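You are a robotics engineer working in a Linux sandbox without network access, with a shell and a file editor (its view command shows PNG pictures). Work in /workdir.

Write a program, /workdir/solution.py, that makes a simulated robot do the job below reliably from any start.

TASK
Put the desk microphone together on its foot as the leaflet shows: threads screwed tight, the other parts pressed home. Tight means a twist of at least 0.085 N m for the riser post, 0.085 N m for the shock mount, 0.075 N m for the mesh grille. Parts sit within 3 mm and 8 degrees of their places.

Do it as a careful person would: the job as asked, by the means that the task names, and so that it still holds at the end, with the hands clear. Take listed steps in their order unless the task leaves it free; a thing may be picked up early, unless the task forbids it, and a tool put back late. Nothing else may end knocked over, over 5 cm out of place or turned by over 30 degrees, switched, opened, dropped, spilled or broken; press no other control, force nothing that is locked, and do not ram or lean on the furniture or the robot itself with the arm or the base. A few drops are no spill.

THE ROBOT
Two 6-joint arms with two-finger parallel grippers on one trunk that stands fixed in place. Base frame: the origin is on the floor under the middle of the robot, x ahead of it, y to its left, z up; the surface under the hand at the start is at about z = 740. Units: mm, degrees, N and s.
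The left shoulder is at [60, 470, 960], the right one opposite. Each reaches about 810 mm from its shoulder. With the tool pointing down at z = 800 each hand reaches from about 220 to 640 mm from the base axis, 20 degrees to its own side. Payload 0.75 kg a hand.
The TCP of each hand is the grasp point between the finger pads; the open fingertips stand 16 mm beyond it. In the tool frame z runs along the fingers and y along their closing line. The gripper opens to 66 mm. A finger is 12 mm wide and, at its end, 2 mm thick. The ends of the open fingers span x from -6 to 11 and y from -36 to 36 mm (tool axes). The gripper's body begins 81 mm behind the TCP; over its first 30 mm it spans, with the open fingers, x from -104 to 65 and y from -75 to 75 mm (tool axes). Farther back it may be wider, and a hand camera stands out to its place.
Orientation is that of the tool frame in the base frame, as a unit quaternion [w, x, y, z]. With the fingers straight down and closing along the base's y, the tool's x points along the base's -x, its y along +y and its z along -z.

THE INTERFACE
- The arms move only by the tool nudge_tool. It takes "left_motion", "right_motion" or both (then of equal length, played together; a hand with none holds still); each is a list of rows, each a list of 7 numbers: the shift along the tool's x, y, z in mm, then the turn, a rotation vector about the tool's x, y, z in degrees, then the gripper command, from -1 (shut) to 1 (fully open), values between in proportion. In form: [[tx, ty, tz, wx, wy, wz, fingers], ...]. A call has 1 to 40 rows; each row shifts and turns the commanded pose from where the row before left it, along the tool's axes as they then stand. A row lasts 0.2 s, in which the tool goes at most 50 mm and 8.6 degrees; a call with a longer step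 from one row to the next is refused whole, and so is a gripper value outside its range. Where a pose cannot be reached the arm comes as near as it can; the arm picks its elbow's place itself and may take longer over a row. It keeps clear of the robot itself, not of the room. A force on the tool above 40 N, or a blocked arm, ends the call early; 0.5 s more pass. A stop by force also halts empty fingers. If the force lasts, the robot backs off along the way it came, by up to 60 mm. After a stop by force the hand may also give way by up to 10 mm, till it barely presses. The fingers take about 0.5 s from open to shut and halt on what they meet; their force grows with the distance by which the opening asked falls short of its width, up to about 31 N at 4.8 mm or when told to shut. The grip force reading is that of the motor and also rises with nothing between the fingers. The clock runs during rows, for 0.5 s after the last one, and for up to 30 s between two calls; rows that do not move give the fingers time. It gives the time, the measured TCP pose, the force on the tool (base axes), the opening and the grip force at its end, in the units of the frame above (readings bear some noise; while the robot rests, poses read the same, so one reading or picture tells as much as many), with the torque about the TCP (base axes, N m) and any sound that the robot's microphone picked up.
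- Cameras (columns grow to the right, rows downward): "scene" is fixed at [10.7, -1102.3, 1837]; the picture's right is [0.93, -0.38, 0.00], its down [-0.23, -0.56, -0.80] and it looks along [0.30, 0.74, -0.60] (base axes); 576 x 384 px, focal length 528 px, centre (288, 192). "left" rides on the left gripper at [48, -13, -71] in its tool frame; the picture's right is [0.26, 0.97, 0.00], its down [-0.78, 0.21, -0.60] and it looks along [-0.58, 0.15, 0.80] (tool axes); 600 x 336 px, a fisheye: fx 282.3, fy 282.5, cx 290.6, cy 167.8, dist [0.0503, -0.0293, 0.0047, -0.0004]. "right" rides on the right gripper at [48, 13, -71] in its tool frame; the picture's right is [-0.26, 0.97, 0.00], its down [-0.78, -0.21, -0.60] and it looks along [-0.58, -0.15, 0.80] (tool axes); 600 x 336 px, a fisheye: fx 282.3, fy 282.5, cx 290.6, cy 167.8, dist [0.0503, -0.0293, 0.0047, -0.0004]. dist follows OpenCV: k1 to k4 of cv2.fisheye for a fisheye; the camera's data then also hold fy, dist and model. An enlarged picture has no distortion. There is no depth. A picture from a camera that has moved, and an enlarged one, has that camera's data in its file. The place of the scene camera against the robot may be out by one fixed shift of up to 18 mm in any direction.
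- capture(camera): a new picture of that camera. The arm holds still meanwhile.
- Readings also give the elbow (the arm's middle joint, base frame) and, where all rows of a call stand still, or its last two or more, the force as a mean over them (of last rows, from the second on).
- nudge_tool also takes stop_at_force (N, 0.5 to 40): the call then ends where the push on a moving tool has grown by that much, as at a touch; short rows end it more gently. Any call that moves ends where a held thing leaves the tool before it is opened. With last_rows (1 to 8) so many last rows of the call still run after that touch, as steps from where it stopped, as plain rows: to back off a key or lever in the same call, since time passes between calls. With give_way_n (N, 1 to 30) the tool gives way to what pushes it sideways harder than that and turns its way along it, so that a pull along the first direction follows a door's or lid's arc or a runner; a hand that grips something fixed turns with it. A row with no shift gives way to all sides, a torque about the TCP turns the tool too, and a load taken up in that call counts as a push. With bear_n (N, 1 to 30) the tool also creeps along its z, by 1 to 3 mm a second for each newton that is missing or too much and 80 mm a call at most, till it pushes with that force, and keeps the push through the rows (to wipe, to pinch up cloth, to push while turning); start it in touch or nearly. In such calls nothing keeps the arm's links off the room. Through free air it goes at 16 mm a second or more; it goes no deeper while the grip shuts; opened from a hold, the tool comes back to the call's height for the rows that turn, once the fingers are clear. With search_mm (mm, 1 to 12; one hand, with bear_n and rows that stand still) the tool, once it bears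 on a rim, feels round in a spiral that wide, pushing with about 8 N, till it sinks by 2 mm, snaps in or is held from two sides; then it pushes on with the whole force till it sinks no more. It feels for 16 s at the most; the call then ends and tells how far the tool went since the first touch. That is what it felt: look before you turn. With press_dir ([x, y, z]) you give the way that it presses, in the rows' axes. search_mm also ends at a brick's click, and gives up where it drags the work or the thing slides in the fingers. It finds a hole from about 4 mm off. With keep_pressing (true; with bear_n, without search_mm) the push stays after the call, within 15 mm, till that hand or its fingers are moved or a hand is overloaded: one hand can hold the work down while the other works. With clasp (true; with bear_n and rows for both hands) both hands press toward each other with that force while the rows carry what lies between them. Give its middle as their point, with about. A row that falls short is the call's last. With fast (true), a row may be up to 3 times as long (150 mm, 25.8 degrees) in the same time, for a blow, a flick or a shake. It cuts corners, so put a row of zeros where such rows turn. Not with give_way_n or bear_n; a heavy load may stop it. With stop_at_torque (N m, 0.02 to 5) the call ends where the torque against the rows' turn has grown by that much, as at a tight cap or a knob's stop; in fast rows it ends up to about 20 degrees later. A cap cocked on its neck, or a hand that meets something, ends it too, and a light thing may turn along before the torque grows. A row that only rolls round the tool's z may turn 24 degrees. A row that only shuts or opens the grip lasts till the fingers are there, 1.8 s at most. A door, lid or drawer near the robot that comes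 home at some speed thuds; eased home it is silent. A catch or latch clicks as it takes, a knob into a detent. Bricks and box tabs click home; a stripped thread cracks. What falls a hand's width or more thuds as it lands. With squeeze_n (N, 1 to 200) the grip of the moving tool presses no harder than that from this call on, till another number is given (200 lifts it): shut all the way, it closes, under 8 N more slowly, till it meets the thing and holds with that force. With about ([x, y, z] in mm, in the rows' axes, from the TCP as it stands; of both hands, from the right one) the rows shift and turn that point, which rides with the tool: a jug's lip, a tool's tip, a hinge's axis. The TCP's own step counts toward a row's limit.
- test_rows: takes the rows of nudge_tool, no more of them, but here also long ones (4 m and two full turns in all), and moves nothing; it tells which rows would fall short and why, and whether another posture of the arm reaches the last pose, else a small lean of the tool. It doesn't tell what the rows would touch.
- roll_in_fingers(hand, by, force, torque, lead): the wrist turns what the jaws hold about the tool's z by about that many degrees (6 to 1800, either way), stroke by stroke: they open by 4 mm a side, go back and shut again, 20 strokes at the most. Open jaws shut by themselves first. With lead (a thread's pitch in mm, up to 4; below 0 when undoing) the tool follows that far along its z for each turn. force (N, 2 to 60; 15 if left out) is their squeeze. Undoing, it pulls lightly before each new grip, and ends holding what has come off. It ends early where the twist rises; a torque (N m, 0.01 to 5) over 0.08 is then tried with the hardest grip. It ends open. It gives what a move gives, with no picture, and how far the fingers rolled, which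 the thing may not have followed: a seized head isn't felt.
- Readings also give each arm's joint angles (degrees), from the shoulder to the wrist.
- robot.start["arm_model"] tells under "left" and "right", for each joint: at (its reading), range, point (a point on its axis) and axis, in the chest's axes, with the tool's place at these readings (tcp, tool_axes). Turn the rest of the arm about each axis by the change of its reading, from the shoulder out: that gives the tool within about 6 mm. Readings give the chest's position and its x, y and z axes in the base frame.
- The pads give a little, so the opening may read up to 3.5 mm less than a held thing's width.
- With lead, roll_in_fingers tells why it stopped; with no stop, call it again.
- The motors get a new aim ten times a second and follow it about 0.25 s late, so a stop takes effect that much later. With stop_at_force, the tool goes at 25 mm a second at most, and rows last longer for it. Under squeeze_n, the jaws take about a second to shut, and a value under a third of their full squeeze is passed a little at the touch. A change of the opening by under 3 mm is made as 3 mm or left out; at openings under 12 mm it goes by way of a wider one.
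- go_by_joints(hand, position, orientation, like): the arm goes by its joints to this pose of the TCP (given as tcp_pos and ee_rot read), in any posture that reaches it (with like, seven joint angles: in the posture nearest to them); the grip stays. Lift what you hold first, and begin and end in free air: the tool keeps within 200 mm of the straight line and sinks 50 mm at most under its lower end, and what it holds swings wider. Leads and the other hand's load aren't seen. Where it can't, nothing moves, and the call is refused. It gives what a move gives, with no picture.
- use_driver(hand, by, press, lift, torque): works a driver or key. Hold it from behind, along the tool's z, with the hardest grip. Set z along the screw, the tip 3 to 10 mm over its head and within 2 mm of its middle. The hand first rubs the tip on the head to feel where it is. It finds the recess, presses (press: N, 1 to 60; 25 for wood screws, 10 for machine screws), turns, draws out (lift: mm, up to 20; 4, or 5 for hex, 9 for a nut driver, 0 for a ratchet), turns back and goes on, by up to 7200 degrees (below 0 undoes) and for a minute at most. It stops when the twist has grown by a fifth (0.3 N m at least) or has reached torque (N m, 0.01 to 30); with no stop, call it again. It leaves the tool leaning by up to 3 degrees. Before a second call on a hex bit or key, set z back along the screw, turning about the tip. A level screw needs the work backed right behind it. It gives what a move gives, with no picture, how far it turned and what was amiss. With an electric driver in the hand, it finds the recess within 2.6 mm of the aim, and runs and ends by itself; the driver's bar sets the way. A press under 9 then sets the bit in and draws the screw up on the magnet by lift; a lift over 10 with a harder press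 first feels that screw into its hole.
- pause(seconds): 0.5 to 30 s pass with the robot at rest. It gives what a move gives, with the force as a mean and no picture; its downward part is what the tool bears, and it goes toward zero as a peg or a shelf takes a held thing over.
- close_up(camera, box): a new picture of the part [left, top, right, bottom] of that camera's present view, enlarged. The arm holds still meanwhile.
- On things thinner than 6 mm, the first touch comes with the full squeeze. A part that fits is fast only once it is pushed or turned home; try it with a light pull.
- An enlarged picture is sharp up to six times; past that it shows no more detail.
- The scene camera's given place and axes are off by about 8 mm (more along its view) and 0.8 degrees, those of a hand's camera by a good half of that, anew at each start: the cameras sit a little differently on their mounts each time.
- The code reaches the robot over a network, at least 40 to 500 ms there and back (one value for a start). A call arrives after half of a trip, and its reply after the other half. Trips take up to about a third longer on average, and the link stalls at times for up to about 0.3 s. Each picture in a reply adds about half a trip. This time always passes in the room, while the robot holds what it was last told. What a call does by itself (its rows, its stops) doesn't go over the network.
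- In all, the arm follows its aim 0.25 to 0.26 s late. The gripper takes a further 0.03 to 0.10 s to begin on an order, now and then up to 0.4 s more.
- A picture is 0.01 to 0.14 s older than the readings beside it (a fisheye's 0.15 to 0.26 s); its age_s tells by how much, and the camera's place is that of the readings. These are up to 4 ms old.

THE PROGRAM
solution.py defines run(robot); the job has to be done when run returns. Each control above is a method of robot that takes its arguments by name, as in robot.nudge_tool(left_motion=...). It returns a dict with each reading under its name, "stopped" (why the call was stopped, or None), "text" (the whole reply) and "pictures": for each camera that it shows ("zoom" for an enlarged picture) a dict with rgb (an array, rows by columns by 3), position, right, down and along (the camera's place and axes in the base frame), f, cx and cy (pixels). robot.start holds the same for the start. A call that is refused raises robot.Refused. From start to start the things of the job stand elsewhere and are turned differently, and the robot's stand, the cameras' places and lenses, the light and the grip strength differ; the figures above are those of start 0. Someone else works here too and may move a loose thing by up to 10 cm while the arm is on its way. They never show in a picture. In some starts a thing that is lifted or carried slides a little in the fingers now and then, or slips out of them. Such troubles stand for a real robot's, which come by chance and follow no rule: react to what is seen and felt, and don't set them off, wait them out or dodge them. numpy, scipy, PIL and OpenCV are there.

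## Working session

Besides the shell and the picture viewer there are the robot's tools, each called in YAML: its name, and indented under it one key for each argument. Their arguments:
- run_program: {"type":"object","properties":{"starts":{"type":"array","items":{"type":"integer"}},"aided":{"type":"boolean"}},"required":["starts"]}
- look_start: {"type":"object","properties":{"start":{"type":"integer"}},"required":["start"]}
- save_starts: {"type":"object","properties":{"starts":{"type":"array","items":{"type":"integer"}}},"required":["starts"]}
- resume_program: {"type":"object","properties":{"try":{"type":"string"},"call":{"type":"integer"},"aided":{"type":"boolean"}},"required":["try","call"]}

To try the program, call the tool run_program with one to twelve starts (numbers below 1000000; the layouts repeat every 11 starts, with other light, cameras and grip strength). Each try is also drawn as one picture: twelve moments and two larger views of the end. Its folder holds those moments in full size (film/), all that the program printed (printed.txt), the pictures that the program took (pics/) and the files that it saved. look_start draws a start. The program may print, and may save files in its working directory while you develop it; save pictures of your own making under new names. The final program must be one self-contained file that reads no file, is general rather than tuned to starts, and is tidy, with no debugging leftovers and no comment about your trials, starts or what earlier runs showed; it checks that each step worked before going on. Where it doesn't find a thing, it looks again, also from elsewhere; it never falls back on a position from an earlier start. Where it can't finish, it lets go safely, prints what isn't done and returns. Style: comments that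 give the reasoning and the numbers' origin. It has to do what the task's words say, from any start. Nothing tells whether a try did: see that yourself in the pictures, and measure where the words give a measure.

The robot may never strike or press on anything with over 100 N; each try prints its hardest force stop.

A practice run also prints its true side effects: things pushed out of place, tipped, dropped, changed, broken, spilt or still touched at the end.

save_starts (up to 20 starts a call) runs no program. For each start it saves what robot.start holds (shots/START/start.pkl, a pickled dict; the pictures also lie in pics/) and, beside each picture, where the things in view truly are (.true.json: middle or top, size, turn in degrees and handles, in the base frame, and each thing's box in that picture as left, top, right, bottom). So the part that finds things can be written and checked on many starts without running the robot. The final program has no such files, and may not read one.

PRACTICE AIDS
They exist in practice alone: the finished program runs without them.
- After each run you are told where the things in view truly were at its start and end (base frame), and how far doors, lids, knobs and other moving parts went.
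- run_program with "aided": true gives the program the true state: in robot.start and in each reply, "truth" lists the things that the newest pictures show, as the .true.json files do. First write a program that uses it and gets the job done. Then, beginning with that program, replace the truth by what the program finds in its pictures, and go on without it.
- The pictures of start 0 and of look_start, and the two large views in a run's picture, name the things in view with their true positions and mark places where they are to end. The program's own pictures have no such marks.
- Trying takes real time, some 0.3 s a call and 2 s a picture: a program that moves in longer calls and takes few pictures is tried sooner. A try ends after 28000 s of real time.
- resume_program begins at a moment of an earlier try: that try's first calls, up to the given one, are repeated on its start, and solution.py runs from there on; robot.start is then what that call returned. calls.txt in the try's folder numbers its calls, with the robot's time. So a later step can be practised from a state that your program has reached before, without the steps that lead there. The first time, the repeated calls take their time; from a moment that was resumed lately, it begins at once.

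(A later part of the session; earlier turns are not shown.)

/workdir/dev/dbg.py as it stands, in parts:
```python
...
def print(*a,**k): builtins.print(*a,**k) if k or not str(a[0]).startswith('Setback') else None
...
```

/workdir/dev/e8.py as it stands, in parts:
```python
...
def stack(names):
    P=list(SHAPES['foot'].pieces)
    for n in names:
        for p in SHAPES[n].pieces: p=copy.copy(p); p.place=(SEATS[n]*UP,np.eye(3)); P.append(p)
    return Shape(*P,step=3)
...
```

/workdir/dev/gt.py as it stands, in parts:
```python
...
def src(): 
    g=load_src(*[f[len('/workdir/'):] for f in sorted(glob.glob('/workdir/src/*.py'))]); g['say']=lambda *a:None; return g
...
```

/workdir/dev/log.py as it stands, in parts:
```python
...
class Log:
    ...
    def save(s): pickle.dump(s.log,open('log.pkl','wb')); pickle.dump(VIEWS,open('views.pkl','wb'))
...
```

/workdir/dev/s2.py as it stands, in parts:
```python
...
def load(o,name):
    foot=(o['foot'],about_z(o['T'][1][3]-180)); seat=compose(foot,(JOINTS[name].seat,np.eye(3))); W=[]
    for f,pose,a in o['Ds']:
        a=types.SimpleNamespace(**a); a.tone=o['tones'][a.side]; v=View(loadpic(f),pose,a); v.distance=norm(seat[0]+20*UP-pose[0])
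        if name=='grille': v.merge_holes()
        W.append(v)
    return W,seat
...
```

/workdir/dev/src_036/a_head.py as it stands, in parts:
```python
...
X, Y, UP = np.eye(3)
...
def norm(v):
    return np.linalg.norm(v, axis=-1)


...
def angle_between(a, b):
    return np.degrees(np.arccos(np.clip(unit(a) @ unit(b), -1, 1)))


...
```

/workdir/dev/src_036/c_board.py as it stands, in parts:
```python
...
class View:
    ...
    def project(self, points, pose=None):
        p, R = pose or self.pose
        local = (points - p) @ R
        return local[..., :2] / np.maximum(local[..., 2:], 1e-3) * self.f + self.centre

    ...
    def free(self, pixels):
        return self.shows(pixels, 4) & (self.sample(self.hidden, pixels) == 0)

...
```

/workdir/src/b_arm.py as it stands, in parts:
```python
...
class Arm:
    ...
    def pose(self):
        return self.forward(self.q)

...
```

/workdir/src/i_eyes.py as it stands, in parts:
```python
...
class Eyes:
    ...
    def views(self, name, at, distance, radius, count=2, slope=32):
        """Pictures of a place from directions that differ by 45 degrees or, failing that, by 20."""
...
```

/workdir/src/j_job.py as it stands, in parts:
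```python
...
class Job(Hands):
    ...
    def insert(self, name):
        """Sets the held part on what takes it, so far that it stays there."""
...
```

```bash
cd /workdir; cat src/d_shapes.py src/f_parts.py; cat dev/mc.py
```

```text
# ---------------------------------------------------------------------------------------------
# Shapes. Each tells how far points are from it, its surface, and its lines as an eye sees them.
# ---------------------------------------------------------------------------------------------

def spaced(a, b, step):
    """Points spread evenly between a and b, off the ends."""
    n = max(1, int(round(norm(np.subtract(b, a)) / step)))
    return a + np.subtract(b, a) * (np.arange(n)[:, None] + 0.5) / n


def around(r, h, angles):
    return np.stack(np.broadcast_arrays(r * np.cos(angles), r * np.sin(angles), h), -1)


def whole_turn(r, step):
    return np.linspace(0, 2 * np.pi, max(6, int(2 * np.pi * r / step)), endpoint=False)


class Lathe:
    """A turned shape. Its profile runs from the bottom out and up to the top; a corner is
    (radius, height, whether it shows as a line, the material from there to the next)."""
    FINE, RIM = 0.25, 12.0           # mm: cell size and margin of the table of distances

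    def __init__(self, *profile, place=(np.zeros(3), np.eye(3))):
        self.place = place
        self.corners = np.array([corner[:2] for corner in profile], float)
        self.sharp = [corner[2] for corner in profile]
        self.materials = [corner[3] for corner in profile]
        self.low = np.array([-self.corners[:, 0].max(), self.corners[:, 1].min()]) - self.RIM
        self.high = self.corners.max(0) + self.RIM
        solid = np.zeros(((self.high - self.low) / self.FINE + 1).astype(int)[::-1], np.uint8)
        section = np.vstack([self.corners, self.corners[::-1] * [-1, 1]])
        cv2.fillPoly(solid, [np.round((section - self.low) / self.FINE).astype(np.int32)], 1)
        self.table = self.FINE * (ndimage.distance_transform_edt(1 - solid) - ndimage.distance_transform_edt(solid))

    def moved(self, by):
        other = copy.copy(self)
        other.place = shifted(self.place, by)
        return other

    def sides(self):
        for a, b, material in zip(self.corners, self.corners[1:], self.materials):
            yield a, b, unit([b[1] - a[1], a[0] - b[0]]), material

    def distance(self, points):
        x, y, h = np.moveaxis((points - self.place[0]) @ self.place[1], -1, 0)
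        r = np.hypot(x, y)
        near_r, near_h = np.minimum(r, self.high[0]), np.clip(h, self.low[1], self.high[1])
        return (self.table[((near_h - self.low[1]) / self.FINE).astype(int), ((near_r - self.low[0]) / self.FINE).astype(int)]
                + np.hypot(r - near_r, h - near_h))

    def surface(self, step):
        for a, b, normal, material in self.sides():
            for r, h in spaced(a, b, step):
                angles = whole_turn(r, step)
                yield (around(r, h, angles) @ self.place[1].T + self.place[0],
                       around(*normal, angles) @ self.place[1].T, material)

    def outline(self, eye, step):
        eye = (eye - self.place[0]) @ self.place[1]
        found = []
        sides = list(self.sides())
        for before, after, sharp in zip(sides, sides[1:], self.sharp[1:]):
            # A blunt corner shows only where one of its sides faces the eye and the other does not.
            r, h = after[0]
            angles = whole_turn(r, min(step, r / 2))
            points = around(r, h, angles)
            faces = [(around(*side[2], angles) * (eye - points)).sum(-1) > 0 for side in (before, after)]
            shows = (faces[0] | faces[1]) if sharp else (faces[0] != faces[1]) & (before[2] @ (after[1] - after[0]) < 0)
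            found.append((points[shows], around(1, 0, angles[shows] + np.pi / 2)))
        for a, b, (outward, upward), _ in sides:
            # A side's limbs lie where the line of sight grazes it.
            cosine = (a[0] * outward + upward * (a[1] - eye[2])) / (outward * norm(eye[:2]) + 1e-9)
            if outward > 0.2 and abs(cosine) < 1:
                for angle in np.arctan2(eye[1], eye[0]) + np.arccos(cosine) * np.array([-1, 1]):
                    points = around(*spaced(a, b, step).T, angle)
                    found.append((points, np.tile(around(*unit(b - a), angle), (len(points), 1))))
        points, along = (np.vstack(column) @ self.place[1].T for column in zip(*found))
        return points + self.place[0], along


class Box:
    """A box between two corners. Blunt edges show only in its outline."""

    def __init__(self, low, high, material, sharp=True):
        self.middle, self.half = np.add(low, high) / 2, np.subtract(high, low) / 2
        self.material, self.sharp = material, sharp

    def moved(self, by):
        return Box(self.middle + by - self.half, self.middle + by + self.half, self.material, self.sharp)

    def distance(self, points):
        beyond = np.abs(points - self.middle) - self.half
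        return norm(np.maximum(beyond, 0)) + np.minimum(beyond.max(-1), 0)

    def surface(self, step):
        for axis, side in itertools.product(range(3), (-1, 1)):
            spans = [[side * half] if k == axis else spaced([-half], [half], step)[:, 0] for k, half in enumerate(self.half)]
            points = self.middle + np.array(list(itertools.product(*spans)))
            yield points, np.tile(side * np.eye(3)[axis], (len(points), 1)), self.material

    def outline(self, eye, step):
        found = [(np.zeros((0, 3)),) * 2]
        for axis, i, j in itertools.product(range(3), (-1, 1), (-1, 1)):
            faces = (np.roll([0, i, j], axis) * (eye - self.middle) > self.half).sum()
            if faces == 1 or faces == 2 and self.sharp:
                points = spaced(*(self.middle + self.half * np.roll([end, i, j], axis) for end in (-1, 1)), step / 2)
                found.append((points, np.tile(np.eye(3)[axis], (len(points), 1))))
        return tuple(np.vstack(column) for column in zip(*found))


class Shape:
    """Pieces joined into one rigid thing. Its frame lies in the middle of its lower end, z up."""

    def __init__(self, *pieces, step=3.0):
        self.pieces, self.step = pieces, step
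        patches = [patch for piece in pieces for patch in piece.surface(step)]
        self.points, self.normals = (np.vstack([patch[k] for patch in patches]) for k in (0, 1))
        self.materials = np.concatenate([[list(TONES).index(patch[2])] * len(patch[0]) for patch in patches])
        self.lumps = [np.vstack([patch[0] for patch in piece.surface(step)]) for piece in pieces]      # nearly convex
        self.hull = self.points[::len(self.points) // 200]      # enough points to tell what it touches
        self.middle = self.points.mean(0) * UP
        self.radius = norm(self.points - self.middle).max()
        self.height = self.points[:, 2].max()
        self.round = all(isinstance(piece, Lathe) for piece in pieces)
        self.known_aspects = {}

    def distance(self, points):
        return np.min([piece.distance(points) for piece in self.pieces], 0)

    def seen(self, points, eye):
        """Which points the shape itself does not hide."""
        march = np.geomspace(1.2, 2 * self.radius, 36)[:, None, None]
        return self.distance(points + march * unit(eye - points)).min(0) > -0.5

    def outline(self, eye):
        points, along = (np.vstack(column) for column in zip(*(piece.outline(eye, self.step) for piece in self.pieces)))
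        seen = self.seen(points, eye)
        return points[seen], along[seen]

    def aspect(self, down, side, count=36):
        """A few of the lines and faces that show from afar in a direction, about the shape's middle:
        points on the lines, points a bit farther along them, points on the faces, their materials."""
        if (down, side) not in self.known_aspects:
            eye = self.middle + about_z(side) @ about_y(down) @ (280 * UP)
            lines, along = self.outline(eye)
            facing = (unit(eye - self.points) * self.normals).sum(1)
            facing = np.where(facing > 0.3, facing * self.seen(self.points, eye), 0).cumsum()
            faces = np.searchsorted(facing, spaced([0], facing[-1:], facing[-1] / count)[:, 0])
            few = np.linspace(0, len(lines) - 1, count).astype(int)
            points = np.vstack([lines[few], lines[few] + along[few], self.points[faces]]) - self.middle
            self.known_aspects[down, side] = points, self.materials[faces]
        return self.known_aspects[down, side]

    def aspects(self, axes, sights):
        """The aspects of many poses at once, in steps of 10 degrees. A round shape is first turned to face the eye."""
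        x, y, z = np.einsum("nij,ni->jn", axes, sights)
        down, side = np.arccos(np.clip(z, -1, 1)), np.arctan2(y, x)
        if self.round:
            axes, side = axes @ Rotation.from_rotvec(side[:, None] * UP).as_matrix(), 0 * side
        cells, which = np.unique(np.degrees(down) // 10 * 12 + np.round(np.degrees(side) / 30) % 12, return_inverse=True)
        points, materials = zip(*(self.aspect(cell // 12 * 10 + 5, cell % 12 * 30) for cell in cells))
        return axes, np.array(points)[which], np.array(materials)[which]
# Brightness, warmth and greenness of a colour in logs. They are taken against the board's colour
# in the same camera, which cancels the light and the camera's cast.
TO_TONES = np.array([[1 / 3, 1 / 3, 1 / 3], [1, 0, -1], [-0.5, 1, -0.5]], np.float32).T
# Their mean and spread for each material, measured in pictures under a dozen different lights.
TONES = {"black": ((-1.3, -0.18, -0.04), (0.5, 0.09, 0.03)), "steel": ((-0.35, -0.12, -0.02), (0.27, 0.08, 0.02)),
         "satin": ((-0.35, 0.3, 0.06), (0.25, 0.11, 0.025)), "gold": ((-0.65, 1.0, 0.33), (0.25, 0.3, 0.1)),
         "white": ((-0.15, -0.03, 0), (0.22, 0.08, 0.02)), "orange": ((-0.55, 0.9, 0.07), (0.25, 0.26, 0.08))}
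# The same for the board and the table, in the light and in the shade.
BACKDROP = [((0, 0, 0), (0.08, 0.02, 0.012)), ((-0.25, 0.03, 0.005), (0.2, 0.035, 0.015)),
            ((-0.07, 0.18, 0.03), (0.09, 0.04, 0.012)), ((-0.3, 0.2, 0.035), (0.2, 0.05, 0.015))]

# The parts, measured in close pictures of them from several sides.
STUD = [(4.75, 0, 0, "steel"), (4.75, 10, 0, "steel"), (4, 10.2, 0, "steel"), (4, 12, 1, "steel"), (0, 12, 0, "")]


def stud(height):
    return [(r, height + h, *rest) for r, h, *rest in STUD]


DISC = 65, 12                      # the foot's radius and thickness
SHAPES = {
    "foot": Shape(
        Lathe((0, 0, 0, "black"), (64, 0, 0, "black"), (65, 1, 0, "black"), (65, 10, 0, "black"), (64.3, 11.3, 0, "black"),
              (62.5, 12, 0, "black"), (0, 12, 0, "")),
        Lathe((0, 11, 0, "black"), (12, 11, 0, "black"), (12, 16, 1, "black"), *stud(16)),
        Box((-10.2, 43.2, 12), (10.2, 56.8, 32), "black"), Box((-6.2, 47.4, 30.7), (6.2, 52.6, 30.8), "black"), step=4),
    "riser": Shape(
        Lathe((0, 12, 0, "black"), (4.9, 12, 0, "black"), (4.9, 0, 1, "steel"), (10, 0, 1, "steel"), (10, 13, 1, "steel"),
              (10, 40, 1, "steel"), *stud(40)), step=2),
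    "mount": Shape(
        Lathe((0, 12, 0, "black"), (4.9, 12, 0, "black"), (4.9, 0, 0, "black"), (12, 0, 1, "black"), (12, 14, 0, "black"),
              (22, 14, 1, "black"), (22, 20, 0, "black"), (25, 26, 0, "black"), (29, 26, 1, "black"), (29, 38, 1, "black"),
              (26, 38, 1, "black"), (26, 27, 0, "black"), (22, 27, 0, "black"), (22, 32, 1, "black"), (19.3, 32, 1, "black"),
              (19.3, 18, 1, "black"), (0, 18, 0, ""))),
    "body": Shape(
        Lathe((0, 0, 0, "satin"), (17, 0, 1, "satin"), (19, 2, 0, "satin"), (19, 58, 1, "black"), (19, 62, 1, "black"),
              (16.3, 62, 0, "gold"), (16.3, 70, 1, "gold"), (5.7, 70, 1, "black"), (5.7, 60, 0, "black"), (0, 60, 0, ""))),
    "capsule": Shape(
        Lathe((0, 0, 0, "gold"), (5.3, 0, 1, "gold"), (5.3, 10, 0, "white"), (12, 10, 0, "white"), (13, 11, 0, "white"),
              (13, 27, 0, "white"), (12, 28, 0, "white"), (11, 28, 1, "gold"), (11, 31, 1, "gold"), (0, 31, 0, "")), step=2),
    "grille": Shape(
        Lathe((0, 45, 0, "black"), (17, 35, 0, "black"), (17, 0, 1, "steel"), (20, 0, 1, "steel"), (19.4, 10, 1, "steel"),
              (19.3, 36, 0, "steel"), (18, 41.8, 0, "steel"), (14, 47.3, 0, "steel"), (7.4, 50.3, 0, "steel"), (0, 51.6, 0, ""))),
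    "foam": Shape(
        Lathe((0, 50, 0, "orange"), (19, 40, 0, "orange"), (19, 0, 1, "orange"), (26, 0, 0, "orange"), (27, 2, 0, "orange"),
              (27, 38, 0, "orange"), (25, 47, 0, "orange"), (19, 55, 0, "orange"), (10, 59, 0, "orange"), (0, 60, 0, ""))),
    "filter": Shape(
        Box((-6, -2.3, 0), (6, 2.3, 18), "steel"), Box((-7.4, -6.3, 19), (7.4, 6.3, 53.5), "black", False),
        Lathe((0, 50, 0, "black"), (3.5, 50, 0, "black"), (3.5, 121, 0, "black"), (0, 121, 0, "")),
        Lathe((0, -2, 0, "black"), (33, -2, 0, "black"), (33, -4, 1, "black"), (38, -4, 1, "black"), (38, 4, 1, "black"),
              (33, 4, 1, "black"), (33, 2, 0, "black"), (0, 2, 0, ""), place=(158 * UP, frame(Y, UP))), step=4),
}
TELLING = {"foot": ["black"], "foam": ["orange"], "filter": ["black"], "mount": ["black"], "body": ["satin", "gold"],
           "capsule": ["gold"], "grille": ["steel"], "riser": ["steel"]}      # large parts first: they may hide or mimic small ones

# How the parts go on, in the leaflet's order: where each comes to sit in the foot's frame, and how
# far above that it first meets what takes it. Measured on the parts and on the finished microphone.
Joint = collections.namedtuple("Joint", "seat entry")
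JOINTS = {"riser": Joint(18 * UP, 10), "mount": Joint(58 * UP, 11), "body": Joint(74.5 * UP, 14),
          "capsule": Joint(135.5 * UP, 10), "grille": Joint(137.3 * UP, 8.5), "foam": Joint(148.5 * UP, 39),
          "filter": Joint(np.array([0, 50, 15.3]), 16.7)}
# The threads go three turns of 1.6 mm. They are turned with a squeeze (N) under which the pads slip at
# about 0.2 N m: twice what is asked, and no more, whatever the torque reading says.
PITCH = 1.6
THREADS = {"riser": 200, "mount": 11, "grille": 15}


def stack_of(names):
    """The foot with these parts on it, as one shape."""
    return Shape(*SHAPES["foot"].pieces, *(piece.moved(JOINTS[name].seat) for name in names for piece in SHAPES[name].pieces))
# how often is a part that fell near the foot without a grasp, and does a nudge help?
import sys,time; sys.path.insert(0,'/workdir/dev')
from gt import *
G=src(); globals().update({k:v for k,v in G.items() if not k.startswith('__')})
s=11; 
class R:
    class Refused(Exception): pass
r=R(); r.start=pickle.load(open(f'shots/{s%11}/start.pkl','rb')); j=Job(r)
board,cal=pickle.load(open(f'runs/013_start{s}/cal.pkl','rb'))
for a,c in zip(j.arms,cal): a.offset,a.shift,a.mount=c; a.reading=PARKED-a.offset
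rng=np.random.default_rng(1)
class Took(Exception): pass
def take(s,*a): raise Took
Job.take=take; Job.draw_near=lambda *a:False; Job.nudge=lambda *a:None
def can(name):
    if j.fitting_grasp(name): return True
    try: j.shift(name)
    except Took: return True
    return False
for name in sys.argv[1:]:
    b=j.bench=Bench(board); b.restack(list(JOINTS)[:list(JOINTS).index(name)]); b.poses={'foot':(HOME,about_z(-58-90))}
    n=0; out=''; t0=time.time()
    while n<14:
        ax=resting_axes(name); Rr=ax[rng.integers(len(ax))]; c=HOME+about_z(rng.uniform(0,360))@X*rng.uniform(20,100)
        pts=(SHAPES[name].hull-SHAPES[name].middle)@Rr.T+c; up=(b.bed(pts,name)-pts[:,2]).max(); pts+=up*UP; c=c+up*UP
        b.poses.pop(name,None)
        if b.clutter(pts+0.7*UP).min()<0 or np.ptp(b.bed(pts[pts[:,2]<pts[:,2].min()+3],name))>0 or b.bed(c,name)<pts[:,2].min()-1.5: continue
        n+=1; b.poses[name]=(c-Rr@SHAPES[name].middle,Rr); k=0
        while not can(name):
            w=next(nudges(b,j.arms,name,6,j.chance),None); k+=1
            if w is None or k>3: k='X(%d)%s'%(k,(c-HOME).round()); break
            P=shifted(b.poses[name],0.8*(w[2][0]-w[1][0])); pts=SHAPES[name].hull@P[1].T+P[0]; b.poses[name]=shifted(P,(b.bed(pts,name)-pts[:,2]).max()*UP)
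        out+=' %s'%k
    print(name,'%.0fs'%(time.time()-t0),out,flush=True)
```

```bash
cd /workdir; python3 -c "
from PIL import Image
import glob,numpy as np
fs=sorted(glob.glob('runs/044_start89/pics/*.png'))[-40:]
sel=[]
for f in fs:
    a=np.asarray(Image.open(f).convert('RGB')).astype(float)
    o=((a[...,0]>1.7*a[...,1])&(a[...,1]>1.5*a[...,2])&(a[...,0]>60)).mean()
    if o>0.02: sel.append(f)
print(sel)
ims=[Image.open(f).convert('RGB') for f in sel[-8:]]
ims=[i.resize((300,int(300*i.height/i.width))) for i in ims]
W=Image.new('RGB',(1200,600))
for k,i in enumerate(ims): W.paste(i,((k%4)*300,(k//4)*300))
W.save('/tmp/m89.png')"
```

```text
['runs/044_start89/pics/798_zoom.png', 'runs/044_start89/pics/800_zoom.png', 'runs/044_start89/pics/833_zoom.png', 'runs/044_start89/pics/836_zoom.png', 'runs/044_start89/pics/846_zoom.png', 'runs/044_start89/pics/848_zoom.png']
```

View /tmp/m89.png

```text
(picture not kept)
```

```bash
cd /workdir; cat src/b_arm.py src/i_eyes.py
```

```text
# ---------------------------------------------------------------------------------------------
# The arms
# ---------------------------------------------------------------------------------------------

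# Link lengths and joint ranges as robot.start["arm_model"] gives them, less its idle third joint.
UPPER_ARM = np.array([59.55, 0.0, 300.0])
FOREARM, HAND = 300.0, 199.7
# The wrist is kept bent one way: then each pose has one posture, and no path makes the wrist flip.
JOINT_LOW = np.array([-175.0, -104, 2, -175, 4, -175])
JOINT_HIGH = np.array([175.0, 70, 178, 175, 120, 175])
STRAIGHT_ELBOW = 11.2              # the elbow's reading with the arm at full stretch

# How the soft joints behave, measured on this kind of arm: a joint moves only once its aim is
# FRICTION degrees ahead, and it yields by GIVE degrees for each N m that weight or a push puts on it.
FRICTION = np.array([0.17, 1.12, 0.22, 0.12, 0.2, 0.25])
GIVE = np.array([0.15, 0.16, 0.09, 0.9, 0.7, 0.9])
LINK_WEIGHTS = np.array([9.3, 3.8, 4.8, 8.3])      # N: upper arm, forearm, wrist, gripper

OPEN = 66.0                        # widest opening of the fingers

# A finger, measured with the other hand's camera: at each z of the tool, its span in x, and how
# far its inner and outer faces lie outside the pad.
FINGER = np.array([(16, -3, 9, 0, 2), (0, -7, 13, 0, 9), (-20, -14, 17, 0, 17), (-40, -21, 24, 0, 24),
                   (-58, -27, 35, 6, 28), (-80, -22, 24, 8, 28)], float)


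def fingers(opening, grown=0.0):
    """Points on the edges of the two fingers in the tool frame, closer together toward the tips."""
    z = np.array([16, 12, 8, 4, 0, -5, -10, -16, -23, -31, -40, -49, -58, -69, -80.0])
    low, high, inner, outer = (np.interp(-z, -FINGER[:, 0], column) for column in FINGER[:, 1:].T)
    one = np.array([np.stack([x, opening / 2 + y, z + grown * (z == 16)], 1)
                    for x in (low - grown, (low + high) / 2, high + grown) for y in (inner - grown, outer + grown)])
    return one, one * [1, -1, 1]


class Arm:
    """One arm, moved in true coordinates: its readings are corrected by calibrated offsets,
    and its aims lead the wanted path by the joints' sag and friction."""

    def __init__(self, robot, side):
        self.robot, self.side = robot, side
        self.sign = 1 if side == "right" else -1
        model = robot.start["arm_model"][side]
        self.shoulder = np.add(model["point"][1], np.round(robot.start["chest position"]))
        self.offset = np.zeros(6)          # true joint angles less their readings
        self.shift = np.zeros(3)           # true shoulder less the given one
        picture = robot.start["pictures"][side]
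        self.given_mount = compose(inverse(self.forward(np.delete(model["at"], 2), given=True)),
                                   camera_pose(picture))
        self.mount = self.given_mount      # the camera in the tool frame
        self.lean = np.zeros(6)            # which way each joint last strained against its friction
        self.trim = np.zeros(6)            # what the model of sag and friction leaves unexplained
        self.held = None                   # name of the part in the fingers, and its pose in the tool frame
        self.opening = OPEN
        self.aim = None                    # the commanded pose
        self.aim_guessed = False
        self.events = ""                   # sounds and stops since this was last cleared
        self.take(robot.start)

    def chain(self, q, given=False):
        """Tool pose, and a point on and the direction of each joint's axis."""
        s = self.sign
        shoulder = self.shoulder if given else self.shoulder + self.shift
        waist = about_z(s * q[0])
        upper = waist @ about_y(q[1])
        elbow = shoulder + upper @ UPPER_ARM
        fore = upper @ about_y(q[2])
        wrist = elbow + FOREARM * fore[:, 2]
        rolled = fore @ about_z(s * q[3])
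        R = rolled @ about_y(q[4]) @ about_z(s * q[5])
        points = np.array([shoulder, shoulder, elbow, wrist, wrist, wrist])
        axes = np.array([s * UP, waist[:, 1], waist[:, 1], s * fore[:, 2], rolled[:, 1], s * R[:, 2]])
        return (wrist + HAND * R[:, 2], R), points, axes

    def forward(self, q, given=False):
        return self.chain(q, given)[0]

    def jacobian(self, q, point=(0, 0, 0)):
        """Shift of a point of the tool (mm) and turn of the tool (degrees) per degree of each joint."""
        (p, R), points, axes = self.chain(q)
        return np.vstack([np.radians(np.cross(axes, p + R @ point - points)).T, axes.T])

    def posture(self, pose, spare=4.0):
        """The true joint angles, elbow up, that reach a pose clear of the joints' ends, or None."""
        p, R = pose
        wrist = p - HAND * R[:, 2] - self.shoulder - self.shift
        a, d = norm(UPPER_ARM), norm(wrist)
        if not 150 < d < a + FOREARM - 2.5:      # the last 2.5 mm of stretch take 10 degrees of elbow
            return None
        heading = bearing(wrist)
        slope = np.degrees(np.arctan2(norm(wrist[:2]), wrist[2]))
        upper = slope - np.degrees(np.arccos((a * a + d * d - FOREARM ** 2) / (2 * a * d)))
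        fore = slope + np.degrees(np.arccos((FOREARM ** 2 + d * d - a * a) / (2 * FOREARM * d)))
        M = (about_z(heading) @ about_y(fore)).T @ R
        q = np.array([self.sign * heading, upper - STRAIGHT_ELBOW, fore - upper + STRAIGHT_ELBOW,
                      self.sign * bearing(M[:, 2]), np.degrees(np.arccos(np.clip(M[2, 2], -1, 1))),
                      self.sign * bearing([-M[2, 0], M[2, 1]])])
        spare = spare * np.array([1, 0.15, 1, 1, 0.6, 1])      # the far parts need all of the shoulder's range
        return q if np.all((q - self.offset > JOINT_LOW + spare) & (q - self.offset < JOINT_HIGH - spare)) else None

    def read_joints(self, q, pose):
        """Joint readings are rounded to 0.1 degrees; the pose read with them sharpens them."""
        p, R = self.forward(q, given=True)
        weight = np.r_[[1 / 0.06] * 3, [1 / 0.05] * 3]
        A = np.vstack([self.jacobian(q) * weight[:, None], np.eye(6) / 0.05])
        b = np.r_[np.r_[pose[0] - p, turn_of(pose[1] @ R.T)] * weight, np.zeros(6)]
        return q + np.linalg.lstsq(A, b, rcond=None)[0]

    def take(self, reply):
        """Keeps the readings of a reply."""
        get = lambda name: reply[f"{self.side}_{name}"]
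        w, x, y, z = get("ee_rot")
        pose = np.array(get("tcp_pos")), Rotation.from_quat([x, y, z, w]).as_matrix()
        self.reading = self.read_joints(np.delete(get("joint angles"), 2), pose)
        self.force = np.array(reply.get(f"{self.side}_mean force", get("force")))
        self.torque = pose[1][:, 2] @ get("ft_torque")      # about the tool's z
        self.width = get("gripper_width")
        self.events += f"{reply.get('heard') or ''} {reply.get('stopped') or ''} "
        return reply

    @property
    def q(self):
        return self.reading + self.offset

    @property
    def pose(self):
        return self.forward(self.q)

    @property
    def grip_command(self):
        return 2 * self.opening / OPEN - 1

    def aim_for(self, q, push=(0, 0, 0)):
        """The commanded pose that brings the joints to q, or holds them there pushing with a force."""
        (p, R), points, axes = self.chain(q)
        shoulder, elbow, wrist = points[1:4]
        places = np.array([0.3 * shoulder + 0.7 * elbow, 0.65 * elbow + 0.35 * wrist,
                           0.13 * elbow + 0.87 * wrist, wrist + R @ [-12, 0, 73], p])
        forces = np.vstack([LINK_WEIGHTS[:, None] * UP, push])
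        torque = [axes[j] @ np.cross(places[first:] - points[j], forces[first:]).sum(0) / 1000
                  for j, first in enumerate((0, 0, 1, 2, 3, 3))]
        aim = q - self.offset + GIVE * torque + FRICTION * self.lean + self.trim
        aim[2] = max(aim[2], STRAIGHT_ELBOW + 4)
        return self.forward(aim, given=True)

    def send(self, aims, **options):
        """Plays commanded poses, one a row, and more rows where a step would be too long."""
        rows = []
        for p, R in aims:
            spin = turn_of(self.aim[1].T @ R)
            n = int(max(norm(p - self.aim[0]) / 48, norm(spin) / 8.4)) + 1
            for k in range(n):
                axes = self.aim[1] @ turn(spin * k / n)
                rows.append([float(v) for v in (*axes.T @ (p - self.aim[0]) / n, *spin / n, self.grip_command)])
            self.aim = p, R
        for first in range(0, len(rows), 40):
            reply = self.take(self.robot.nudge_tool(**{f"{self.side}_motion": rows[first:first + 40]}, **options))
            if reply["stopped"] or "out of reach" in reply["text"]:
                self.lose_aim()
                raise Trouble(f"the {self.side} arm was stopped: {reply['stopped'] or 'out of reach'}")
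        return reply

    def lose_aim(self):
        """After a stop or a built-in motion the robot aims to hold the arm where it stands. That aim is
        known to a degree or two, which will do nearby but would grow to centimetres along a long way."""
        self.lean, self.trim = np.zeros(6), np.zeros(6)
        self.aim, self.aim_guessed = self.aim_for(self.q), True

    def follow(self, path, free=True, rest=1, push=(0, 0, 0)):
        """Follows true joint angles, one set a row. In free air what is missed at the end trims
        later aims; in touch with something it must not, or the push would build up."""
        aims, last = [], self.q
        for i, q in enumerate(path):
            lean = np.where(np.abs(q - last) > 0.035, np.sign(q - last), self.lean)
            if i == 0 and np.any(lean != self.lean):
                self.lean = lean                  # a row of its own takes up the friction
                aims.append(self.aim_for(last, push))
            self.lean = lean
            self.trim *= np.exp(-np.abs(q - last) / 20)      # a trim holds only nearby
            aims.append(self.aim_for(q, push))
            last = q
        reply = self.send(aims + aims[-1:] * rest)
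        if free:
            self.trim = np.clip(self.trim + 0.6 * (last - self.q), -1.5, 1.5)      # the rest is chance
        return reply

    def along(self, poses, q):
        """Joint angles that lead on from q through some poses, as far as they can be followed."""
        path = [q]
        for pose in poses:
            q = self.posture(pose)
            if q is None or np.abs(q - path[-1]).max() > 20:
                break
            path.append(q)
        return path[1:]

    def line(self, goal, step=20.0, start=None):
        """Joint angles along a straight line to a pose, or None where it can't be followed."""
        q = self.q if start is None else start
        p, R = self.forward(q)
        spin = turn_of(R.T @ goal[1])
        n = int(max(norm(goal[0] - p) / step, norm(spin) / 6)) + 1
        path = self.along([(p + k * (goal[0] - p), R @ turn(k * spin)) for k in np.arange(1, n + 1) / n], q)
        return path if len(path) == n else None

    def move(self, goal, step=20.0, **options):
        path = self.line(goal, step)
        if path is None:
            raise Trouble(f"the {self.side} arm can't go straight to {goal[0].round()}")
        return self.follow(path, **options)

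    def settle(self, goal, point=(0, 0, 0), within=1.0, tries=8):
        """Brings a point of the tool to where it would be at the goal, level more exactly than in
        height. Elbow and wrist move in jerks of 1 to 3 mm, so it takes some tries to land near."""
        wanted = self.posture(goal)
        for _ in range(tries):
            p, R = self.pose
            miss = goal[0] + goal[1] @ point - p - R @ point
            if wanted is None or norm(miss[:2]) < within and abs(miss[2]) < 2 * within and norm(turn_of(goal[1] @ R.T)) < 1.5:
                break
            step = wanted - self.q
            step[np.abs(step) < [0, 0.15, 0, 0.5, 0.5, 0.7]] = 0      # near enough, if the others make up for it
            J = self.jacobian(self.q, point)[:2]
            step[[0, 2]] += np.linalg.solve(J[:, [0, 2]].T @ J[:, [0, 2]] + np.eye(2), J[:, [0, 2]].T @ (miss[:2] - J @ step))
            self.follow([self.q + step])

    def jump(self, q):
        """Goes by the joints through free air, which also fixes the commanded pose anew."""
        self.lean, self.trim = np.sign(np.round(q - self.q)), np.zeros(6)
        p, R = self.aim_for(q)
        x, y, z, w = Rotation.from_matrix(R).as_quat()
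        try:
            reply = self.robot.go_by_joints(hand=self.side, position=p.tolist(),
                                            orientation=[float(v) for v in (w, x, y, z)],
                                            like=np.insert(q - self.offset, 2, 0).tolist())
        except self.robot.Refused as refusal:
            raise Trouble(f"the {self.side} arm can't change its posture: {refusal}")
        self.aim, self.aim_guessed = (p, R), False
        if self.take(reply)["stopped"]:
            self.lose_aim()
            raise Trouble(f"the {self.side} arm was stopped: {reply['stopped']}")

    def relax(self):
        """Takes the strain out of the arm, so that it doesn't spring when the fingers let go."""
        try:
            self.jump(self.q)
        except Trouble:
            self.send([self.aim_for(self.q)])

    def twist(self, point, degrees, push=0.0, lead=0.0, **options):
        """Turns the tool about the line along its z through a point of it, sinking by a thread's lead.
        The last joint turns it; the first, fourth and fifth keep that line where it is."""
        start, (p, R) = self.q, self.pose
        fixed = p + R @ point
        self.lean, self.trim = np.zeros(6), np.zeros(6)
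        aims = []
        for done in np.linspace(0, degrees, int(abs(degrees) / 8.3) + 2):
            q = start + self.sign * done * np.eye(6)[5]
            p, R = self.forward(q)
            J = self.jacobian(q, point)[:, [0, 3, 4]]
            A = np.vstack([J[:2], J[3:5], 0.3 * np.eye(3)])
            q[[0, 3, 4]] += np.linalg.lstsq(A, np.r_[(fixed - p - R @ point)[:2], np.zeros(5)], rcond=None)[0]
            aims.append(shifted(self.aim_for(q, -push * UP), -lead * done / 360 * UP))
        if norm(aims[0][0] - self.aim[0]) > 1:      # a call of its own, or taking up the push reads as a torque
            self.send(aims[:1])
        self.send(aims[1:], **options)

    def feel_for_hole(self):
        """Lets the robot rub the held part round on a rim till it sinks."""
        down = [float(v) for v in self.pose[1].T @ -UP]
        self.take(self.robot.nudge_tool(**{f"{self.side}_motion": [[0, 0, 0, 0, 0, 0, self.grip_command]] * 3},
                                        bear_n=8, search_mm=4, press_dir=down))
        self.lose_aim()
        self.relax()

    def wait(self, rows=2):
        return self.send([self.aim] * rows)

    def grip(self, opening, **options):
        self.opening = float(np.clip(opening, 0, OPEN))
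        self.send([self.aim] * 3, **options)
        return self.width

    def look(self, at=None, radius=60.0):
        """An enlarged picture, of what lies within a radius of a point or else of the view's middle."""
        box = [132, 0, 468, 336]
        if at is not None:
            lens = self.robot.start["pictures"][self.side]
            p, R = compose(self.pose, self.mount)
            ray = R.T @ (at - p)
            off_axis = np.radians(angle_between(ray, UP))      # near enough the fisheye's image height
            middle = [lens["cx"], lens["cy"]] + lens["f"] * off_axis * unit(ray[:2])
            half = np.clip(lens["f"] * np.arctan(radius / norm(ray)), 45, 168)
            u, v = np.clip(middle, half, [600 - half, 336 - half])
            box = [int(u - half), int(v - half), int(u + half), int(v + half)]
        picture = self.robot.close_up(camera=self.side, box=box)["pictures"]["zoom"]
        self.reading = self.read_joints(self.reading, compose(camera_pose(picture), inverse(self.given_mount)))
        return View(picture, compose(self.pose, self.mount), self)


# ---------------------------------------------------------------------------------------------
# Looking
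# ---------------------------------------------------------------------------------------------

LIKE_ENOUGH = 0.5                  # a part scores 0.6 and more in a close search where it is
# Edges support 0.3 and more of a right fit. A wrong one gets about 0.12, but up to 0.24 where a search chose it.
SUPPORTED, CONVINCING = 0.2, 0.27
FAINT = {"foam": 0.75}             # it gets less: its sheen gives its outline the colour of the wood
# Spots on the board's plane (y toward the arm's own side) whose views cover the table within reach.
OVERVIEW = [(-200, 280), (-200, 70), (-60, 70), (60, 70), (50, 280), (-70, 300)]


class Eyes:
    """Finds the parts with the hands' cameras. One arm works at a time; the other stays parked."""

    def __init__(self, robot):
        self.robot = robot
        self.arms = [Arm(robot, "left"), Arm(robot, "right")]
        self.bench = None
        self.dice = np.random.default_rng(0)
        self.setbacks = 0

    def chance(self):
        """A random cost, so that what has failed is not tried in just the same way again."""
        return self.dice.random() * min(self.setbacks, 3) / 2

    def use(self, arm):
        if arm is not self.arm:
            self.bench.travel(self.arm, PARKED)
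            self.arm = arm

    def nearest_arm(self, point):
        return min(self.arms, key=lambda arm: norm(point - arm.shoulder))

    def set_up(self):
        """Finds the board, calibrates both arms on it, and finds all parts."""
        picture = self.robot.start["pictures"]["scene"]
        board = find_board(View(picture, camera_pose(picture)))
        for arm in self.arms:
            arm.jump(PARKED)
        if board is None:
            picture = self.robot.capture(camera="scene")["pictures"]["scene"]
            board = find_board(View(picture, camera_pose(picture)))
        if board is None:
            raise Trouble("the board is not to be seen")
        boards, taken = zip(*(self.calibrated(arm, board) for arm in self.arms))
        self.bench = Bench(join_arms(self.arms, boards))
        for arm, views in zip(self.arms, taken):
            for view in views:
                view.pose = compose(arm.forward(view.reading + arm.offset), arm.mount)
            arm.tone = board_tone(views, self.bench.board)
        say("board", self.bench.board[0], [(a.offset, a.shift) for a in self.arms])  #D
        self.find_loose_parts(self.overview() + taken[0] + taken[1])

    def find_loose_parts(self, views):
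        """Finds roughly where the parts are, with no regard to where they were thought to be."""
        bench = self.bench
        bench.poses = {"foot": bench.poses["foot"]} if bench.stack else {}
        for name in TELLING:
            if name not in bench.stack and name not in bench.poses:
                bench.poses[name], _ = search(bench, name, views)[0]
                say("found", name, round(_, 2), bench.middle(name), bench.poses[name][1][:, 2], truth(self, name))  #D

    def calibrated(self, arm, board):
        """Takes pictures of the grid till seven of them agree on the arm's errors."""
        views, found = [], board
        for aside in (0, 25, -25):
            for q in list(survey_postures(arm, shifted(found, aside * Y))):
                arm.jump(q)
                arm.wait()
                views.append(arm.look())
            arm.jump(PARKED)
            found, agreeing = calibrate(arm, views, found)
            say("calibrated", arm.side, len(views), agreeing)  #D
            if agreeing >= 7:
                return found, views
        raise Trouble(f"the {arm.side} arm can't be calibrated on the board")

    def overview(self):
        views = []
        for arm in sorted(self.arms, key=lambda arm: arm is not self.arm):
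            self.use(arm)
            for x, y in OVERVIEW:
                at = self.bench.board[0] + self.bench.board[1] @ [x, -arm.sign * y, 0]
                views += self.views(None, at, 320, 220, count=1)
        return views

    def look(self, name, at, radius):
        """A picture of a part, in which what may hide it is marked."""
        arm = self.arm
        view = arm.look(at, radius)
        view.distance = norm(at - view.pose[0])
        if name == "grille":
            view.merge_holes()
        if name:
            view.hidden |= self.bench.covered(view, but=name, nearer_than=view.distance - 20, disc=False)
        if arm.held and arm.held[0] != name:
            view.hidden |= cv2.dilate(view.cover(SHAPES[arm.held[0]].lumps, compose(arm.pose, arm.held[1])), np.ones((25, 25)))
        return view

    def views(self, name, at, distance, radius, count=2, slope=32):
        """Pictures of a place from directions that differ by 45 degrees or, failing that, by 20."""
        views, looks = [], []
        for apart in (45, 20):
            for q, look in viewpoints(self.bench, self.arm, at, distance, slope, self.chance):
                if all(angle_between(look, other) > apart for other in looks):
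                    self.bench.travel(self.arm, q)
                    looks.append(look)
                    views.append(self.look(name, at, radius))
                    if len(views) == count:
                        return views
        return views

    def measured(self, name):
        """Measures a thing from close by where it is thought to be; tells whether it is there."""
        bench = self.bench
        radius = min(bench.shapes[name].radius, 110)
        at = bench.poses[name][0] + 25 * UP if name == "foot" else bench.middle(name)
        self.use(self.nearest_arm(at))
        pose, score, support = measure(bench, name, self.views(name, at, 135 + radius, radius + 25))
        say("study", name, round(score, 2), round(support, 2), *(pose and (pose[0], pose[1][:, 2], round(bearing(pose[1][:, 1]))) or ()), truth(self, name))  #D
        if score < LIKE_ENOUGH or support < CONVINCING * FAINT.get(name, 1):
            return False
        points = bench.shapes[name].hull @ pose[1].T + pose[0]
        sunk = 0 if name == "foot" else (bench.bed(points, name) - points[:, 2]).max()
        if not (-25 if name == "filter" else -7) < sunk < 8:      # only the filter has rests that keep it off the table
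            return False
        bench.poses[name] = shifted(pose, np.clip(sunk, 0, 3) * UP)      # the arm's error, which is no reason to refuse a grasp
        return True

    def study(self, name):
        """Measures a thing on the table. If it has gone, it is looked for round that place, on the foot, and everywhere."""
        bench = self.bench
        if self.measured(name):
            return
        last, middle, foot = bench.poses[name], bench.middle(name), bench.poses["foot"][0]
        on_foot = [] if name == "foot" else [(foot, DISC[0] + 10)]
        for near, within in [(middle, 160)] + on_foot + [(middle, np.inf)]:
            self.use(self.nearest_arm(near))
            views = self.views(None, near, 300, min(220, 1.5 * within), count=3) if within < np.inf else self.overview()
            tried = []
            for bench.poses[name], score in search(bench, name, views, near, within):
                if score > LIKE_ENOUGH and len(tried) < 2 and all(norm(bench.middle(name) - other) > 30 for other in tried):
                    say("  searched", name, within, round(score, 2), bench.middle(name), truth(self, name))  #D
                    tried.append(bench.middle(name))
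                    if self.measured(name):
                        return
            bench.poses[name] = last
        raise Trouble(f"the {name} is not to be found")

    def confirm(self, name, views, doubt=(4, 4, 1.5, 1, 1, 3)):
        """Fits a thing anew where it was last seen."""
        old = self.bench.middle(name)  #D
        pose, support = fit_pose(self.bench.shapes[name], self.bench.poses[name], views, doubt)
        say("  confirm", name, round(support, 2), pose[0] + pose[1] @ self.bench.shapes[name].middle - old, pose[1][:, 2])  #D
        if support < SUPPORTED * FAINT.get(name, 1):
            raise Trouble(f"the {name} is not where it was")
        self.bench.poses[name] = pose

    def look_in_hand(self, point):
        """Measures how the held part lies in the fingers, and tells whether that worked. The pads fix
        it across them; along them it may have slid, or swung about their closing line."""
        arm = self.arm
        name, (p, R) = arm.held
        shape, middle = SHAPES[name], p + R @ point
        view = self.look(name, arm.pose[0] + arm.pose[1] @ (p + R @ point * 0.7), min(shape.radius + 10, 50))
        if name == "grille":      # it is wide enough to stand before both fingers, and shows best against them
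            view.hidden[:] = 0

        def fit(x, z, swung):
            axes = about_y(swung) @ R
            guess = compose(arm.pose, (middle + [x, 0, z] - axes @ point, axes))
            pose, support = fit_pose(shape, guess, [view], (3, 0.7, 3, 1.5, 7, 1.5), arm.pose[1], (4, 3, 2, 1.5, 1, 1))
            held = compose(inverse(arm.pose), pose)
            # Seen from nearly above, a swing mimics a slide; the smaller change is the likelier one.
            return support + 0.03 * (x == z == swung == 0) - 0.003 * angle_between(held[1][:, 2], R[:, 2]), held

        starts = [(0, z, 0) for z in (0, -6, 5, 10, 14, 18)] + [(5, 0, 0), (-5, 0, 0), (0, 0, 12), (0, 0, -12)]
        fits = [fit(*start) for start in starts]
        if max(support for support, _ in fits) < 0.45:
            fits += [fit(*start) for start in itertools.product((-7, 0, 7), (-7, 3, 12), (-26, -12, 0, 12, 26))]
        support, held = max(fits, key=lambda item: item[0])
        say("  in hand", name, [round(float(f[0]), 2) for f in fits[:10]] + [round(float(support), 2)], held[0] + held[1] @ point, held[1][:, 2], "was", middle, R[:, 2], arm.width)  #D
        seen = support > CONVINCING * FAINT.get(name, 1)
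        if seen:
            arm.held = name, held
        return seen
```

```bash
cd /workdir; cat dev/gt.py | head -60; sed -n 1,91p src/a_head.py; grep -n "^def \|^class \|    def " src/c_board.py
```

```text
import sys; sys.path.insert(0,'/workdir/dev')
from util import *
np.set_printoptions(suppress=True,precision=2,linewidth=200)
def src(): 
    g=load_src(*[f[len('/workdir/'):] for f in sorted(glob.glob('/workdir/src/*.py'))]); g['say']=lambda *a:None; return g
TN={'foot':'stand foot','riser':'riser post','mount':'shock mount','body':'microphone body','capsule':'microphone capsule','grille':'mesh grille','foam':'foam windscreen','filter':'pop filter'}
def truths(d):
    L=pickle.load(open(d+'/log.pkl','rb')); T={}
    for n,kw,r in L:
        for t in r.get('truth') or []: T.setdefault(t['name'],[]).append(t)
    return T
if __name__=='__main__':
    G=src(); globals().update({k:v for k,v in G.items() if not k.startswith('__')}); out={}
    for s in range(11,22):
        d=f'runs/013_start{s}'; V=views(G,d); T=truths(d); board=pickle.load(open(d+'/cal.pkl','rb'))[0]
        off=np.r_[board[0][:2]-T['beige project board'][0]['centre'][:2],0]; out[s]={}; line=''
        for n in TN:
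            a,t=T[TN[n]][0],T[TN[n]][-1]; moved=norm(np.subtract(a['centre'],t['centre']))>5; sh=SHAPES[n]; c=np.array(a['centre'])+off
            W=sorted([v for v in V if v.free(v.project(c)) and (c-v.pose[0])@v.pose[1][:,2]>50],key=lambda v:norm(v.pose[0]-c))[:5]
            t=a
            if n=='foot': Rs=[about_z(t['yaw']+180)]
            elif n=='filter': Rs=[about_z(t['yaw'])@turn([90,0,0])]
            elif t['tilt']<20: Rs=[np.eye(3)]
            else: Rs=[about_z(t['yaw']+k)@turn([t['tilt'],0,0]) for k in (0,90,180,270)]
            P,sup=max((fit_pose(sh,(c-R@sh.middle,R),W) for R in Rs),key=lambda r:r[1])
            out[s][n]=P,sup,moved; line+=f" {n}:{sup:.2f}{'M' if moved else ''}({norm(P[0]+P[1]@sh.middle-c):.0f},{len(W)})"
        print(s,line,flush=True)
    pickle.dump(out,open('/workdir/dev/gt.pkl','wb'))
"""Puts the desk microphone together on its foot.

Units are mm, degrees, N and s. Poses are (position, rotation matrix) in the base frame.
"""
import collections
import contextlib
import copy
import functools
import itertools

import cv2
import numpy as np
from scipy import ndimage
from scipy.optimize import least_squares
from scipy.spatial.transform import Rotation

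X, Y, UP = np.eye(3)
TOOL_DOWN = np.diag([-1.0, 1.0, -1.0])
TABLE_Z = 740.0                    # given; the calibration ties the hands to it through the board


class Trouble(Exception):
    """A step did not work out; it may be tried again after a new look."""


def norm(v):
    return np.linalg.norm(v, axis=-1)


def unit(v):
    v = np.asarray(v, float)
    return v / np.maximum(norm(v), 1e-9)[..., None]


def turn(vector):
    """Rotation matrix of a rotation vector in degrees."""
    x, y, z = np.radians(vector)
    a = np.sqrt(x * x + y * y + z * z) + 1e-12
    K = np.array([[0, -z, y], [z, 0, -x], [-y, x, 0]]) / a
    return np.eye(3) + np.sin(a) * K + (1 - np.cos(a)) * K @ K


def turn_of(R):
    return np.degrees(Rotation.from_matrix(R).as_rotvec())


def about_y(degrees):
    c, s = np.cos(np.radians(degrees)), np.sin(np.radians(degrees))
    return np.array([[c, 0, s], [0, 1, 0], [-s, 0, c]])


def about_z(degrees):
    c, s = np.cos(np.radians(degrees)), np.sin(np.radians(degrees))
    return np.array([[c, -s, 0], [s, c, 0], [0, 0, 1]])


def angle_between(a, b):
    return np.degrees(np.arccos(np.clip(unit(a) @ unit(b), -1, 1)))


def bearing(v):
    return np.degrees(np.arctan2(v[1], v[0]))


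def swing(a, b):
    """The shortest rotation that takes direction a to direction b."""
    axis = np.cross(a, b)
    if norm(axis) < 1e-9:
        axis = np.cross(a, X if abs(a[0]) < 0.9 else Y)
    return turn(unit(axis) * angle_between(a, b))


def frame(z, y):
    """Axes with this z and with y as near to the given one as may be."""
    z = unit(z)
    y = unit(y - z * (y @ z))
    return np.stack([np.cross(y, z), y, z], 1)


def compose(a, b):
    return a[0] + a[1] @ b[0], a[1] @ b[1]


def inverse(a):
    return -a[1].T @ a[0], a[1].T


def shifted(pose, by):
    return pose[0] + by, pose[1]


12:def camera_pose(picture):
17:class View:
20:    def __init__(self, picture, pose, arm=None):
34:    def log(self):
38:    def clues(self):
41:    def project(self, points, pose=None):
46:    def fill(self, mask, points, pose=None):
53:    def cover(self, lumps, pose):
60:    def rays(self, pixels):
64:    def shows(self, pixels, border=2):
67:    def free(self, pixels):
70:    def blurred(self, step):
77:    def merge_holes(self):
85:    def sample(self, image, pixels):
91:def outline_votes(view, camera, places):
106:def find_board(view):
118:def grid_points(view, camera):
145:def fit_grid(view, camera):
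152:    def on_board(change):
156:    def across(change):
185:def calibrate(arm, views, board):
196:    def apply(x):
201:    def misses(x):
209:    def solve(x, sideways):
234:def join_arms(arms, boards):
256:def survey_postures(arm, board):
```

```bash
cd /workdir; cat > /tmp/fx.py <<'E'
import sys; sys.path.insert(0,'/workdir/dev')
from gt import *
G=src(); globals().update({k:v for k,v in G.items() if not k.startswith('__')})
from PIL import Image
tiles=[]
for s in (11,12,13,14,15,16,17,18):
    d=f'runs/013_start{s}'; V=views(G,d); board=pickle.load(open(d+'/cal.pkl','rb'))[0]
    row=[]
    for (x0,y0,w) in [(-30,150,70),(80,-115,85)]:
        c=board[0]+board[1]@[x0,y0,0]
        W=[v for v in V if v.free(v.project(c)) and (c-v.pose[0])@v.pose[1][:,2]>50]
        v=min(W,key=lambda v:norm(v.pose[0]-c)+6*angle_between(v.pose[0]-c,UP))
        g=np.stack(np.meshgrid(np.linspace(x0-w,x0+w,300),np.linspace(y0+w,y0-w,300),9.0),-1)[:,:,0]
        px=v.project(g@board[1].T+board[0]).astype(np.float32)
        rgb=v.rgb if hasattr(v,'rgb') else v.picture['rgb']
        im=cv2.remap(np.ascontiguousarray(rgb).astype(np.uint8),px[...,0],px[...,1],cv2.INTER_LINEAR)
        P=lambda x,y:(int((x-x0+w)/2/w*300),int((y0+w-y)/2/w*300))
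        for x,y,r in [(-70,112,4.5),(-55,190,4.5),(10,110,11)]: cv2.circle(im,P(x,y),int(r*150/w),(0,255,0),1)
        for x,y,a,b in [(78,-56,15,11),(80,-178,43,6)]: cv2.rectangle(im,P(x-a,y-b),P(x+a,y+b),(0,255,0),1)
        row.append(im)
    tiles.append(np.vstack(row))
Image.fromarray(np.vstack([np.hstack(tiles[:4]),np.hstack(tiles[4:])])).save('/tmp/fx.png')
E
sed -n 17,40p src/c_board.py; python3 /tmp/fx.py
```

```text
class View:
    """A picture without distortion and the pose of its camera."""

    def __init__(self, picture, pose, arm=None):
        self.rgb, self.f, self.pose, self.arm = picture["rgb"], picture["f"], pose, arm
        self.centre = np.array([picture["cx"], picture["cy"]]) - 0.5
        self.size = np.array(self.rgb.shape[1::-1])
        self.distance = (pose[0][2] - BOARD_Z) / max(-pose[1][2, 2], 0.6)      # to what it shows, roughly
        self.plain, self.blur = self.rgb, (None, None)      # for finding edges
        self.hidden = np.zeros(self.rgb.shape[:2], np.uint8)      # behind the hand's own fingers
        if arm:
            self.reading = arm.reading
            for finger in fingers(arm.width, grown=1.2):
                for piece in np.concatenate([finger[:, :-1], finger[:, 1:]]).swapaxes(0, 1):      # slice by slice
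                    self.fill(self.hidden, piece, arm.mount)

    @property
    def log(self):
        return np.log(self.rgb.astype(np.float32) + 8)      # in logs, light and shade only add

    def clues(self):
        return Clues(self)
```

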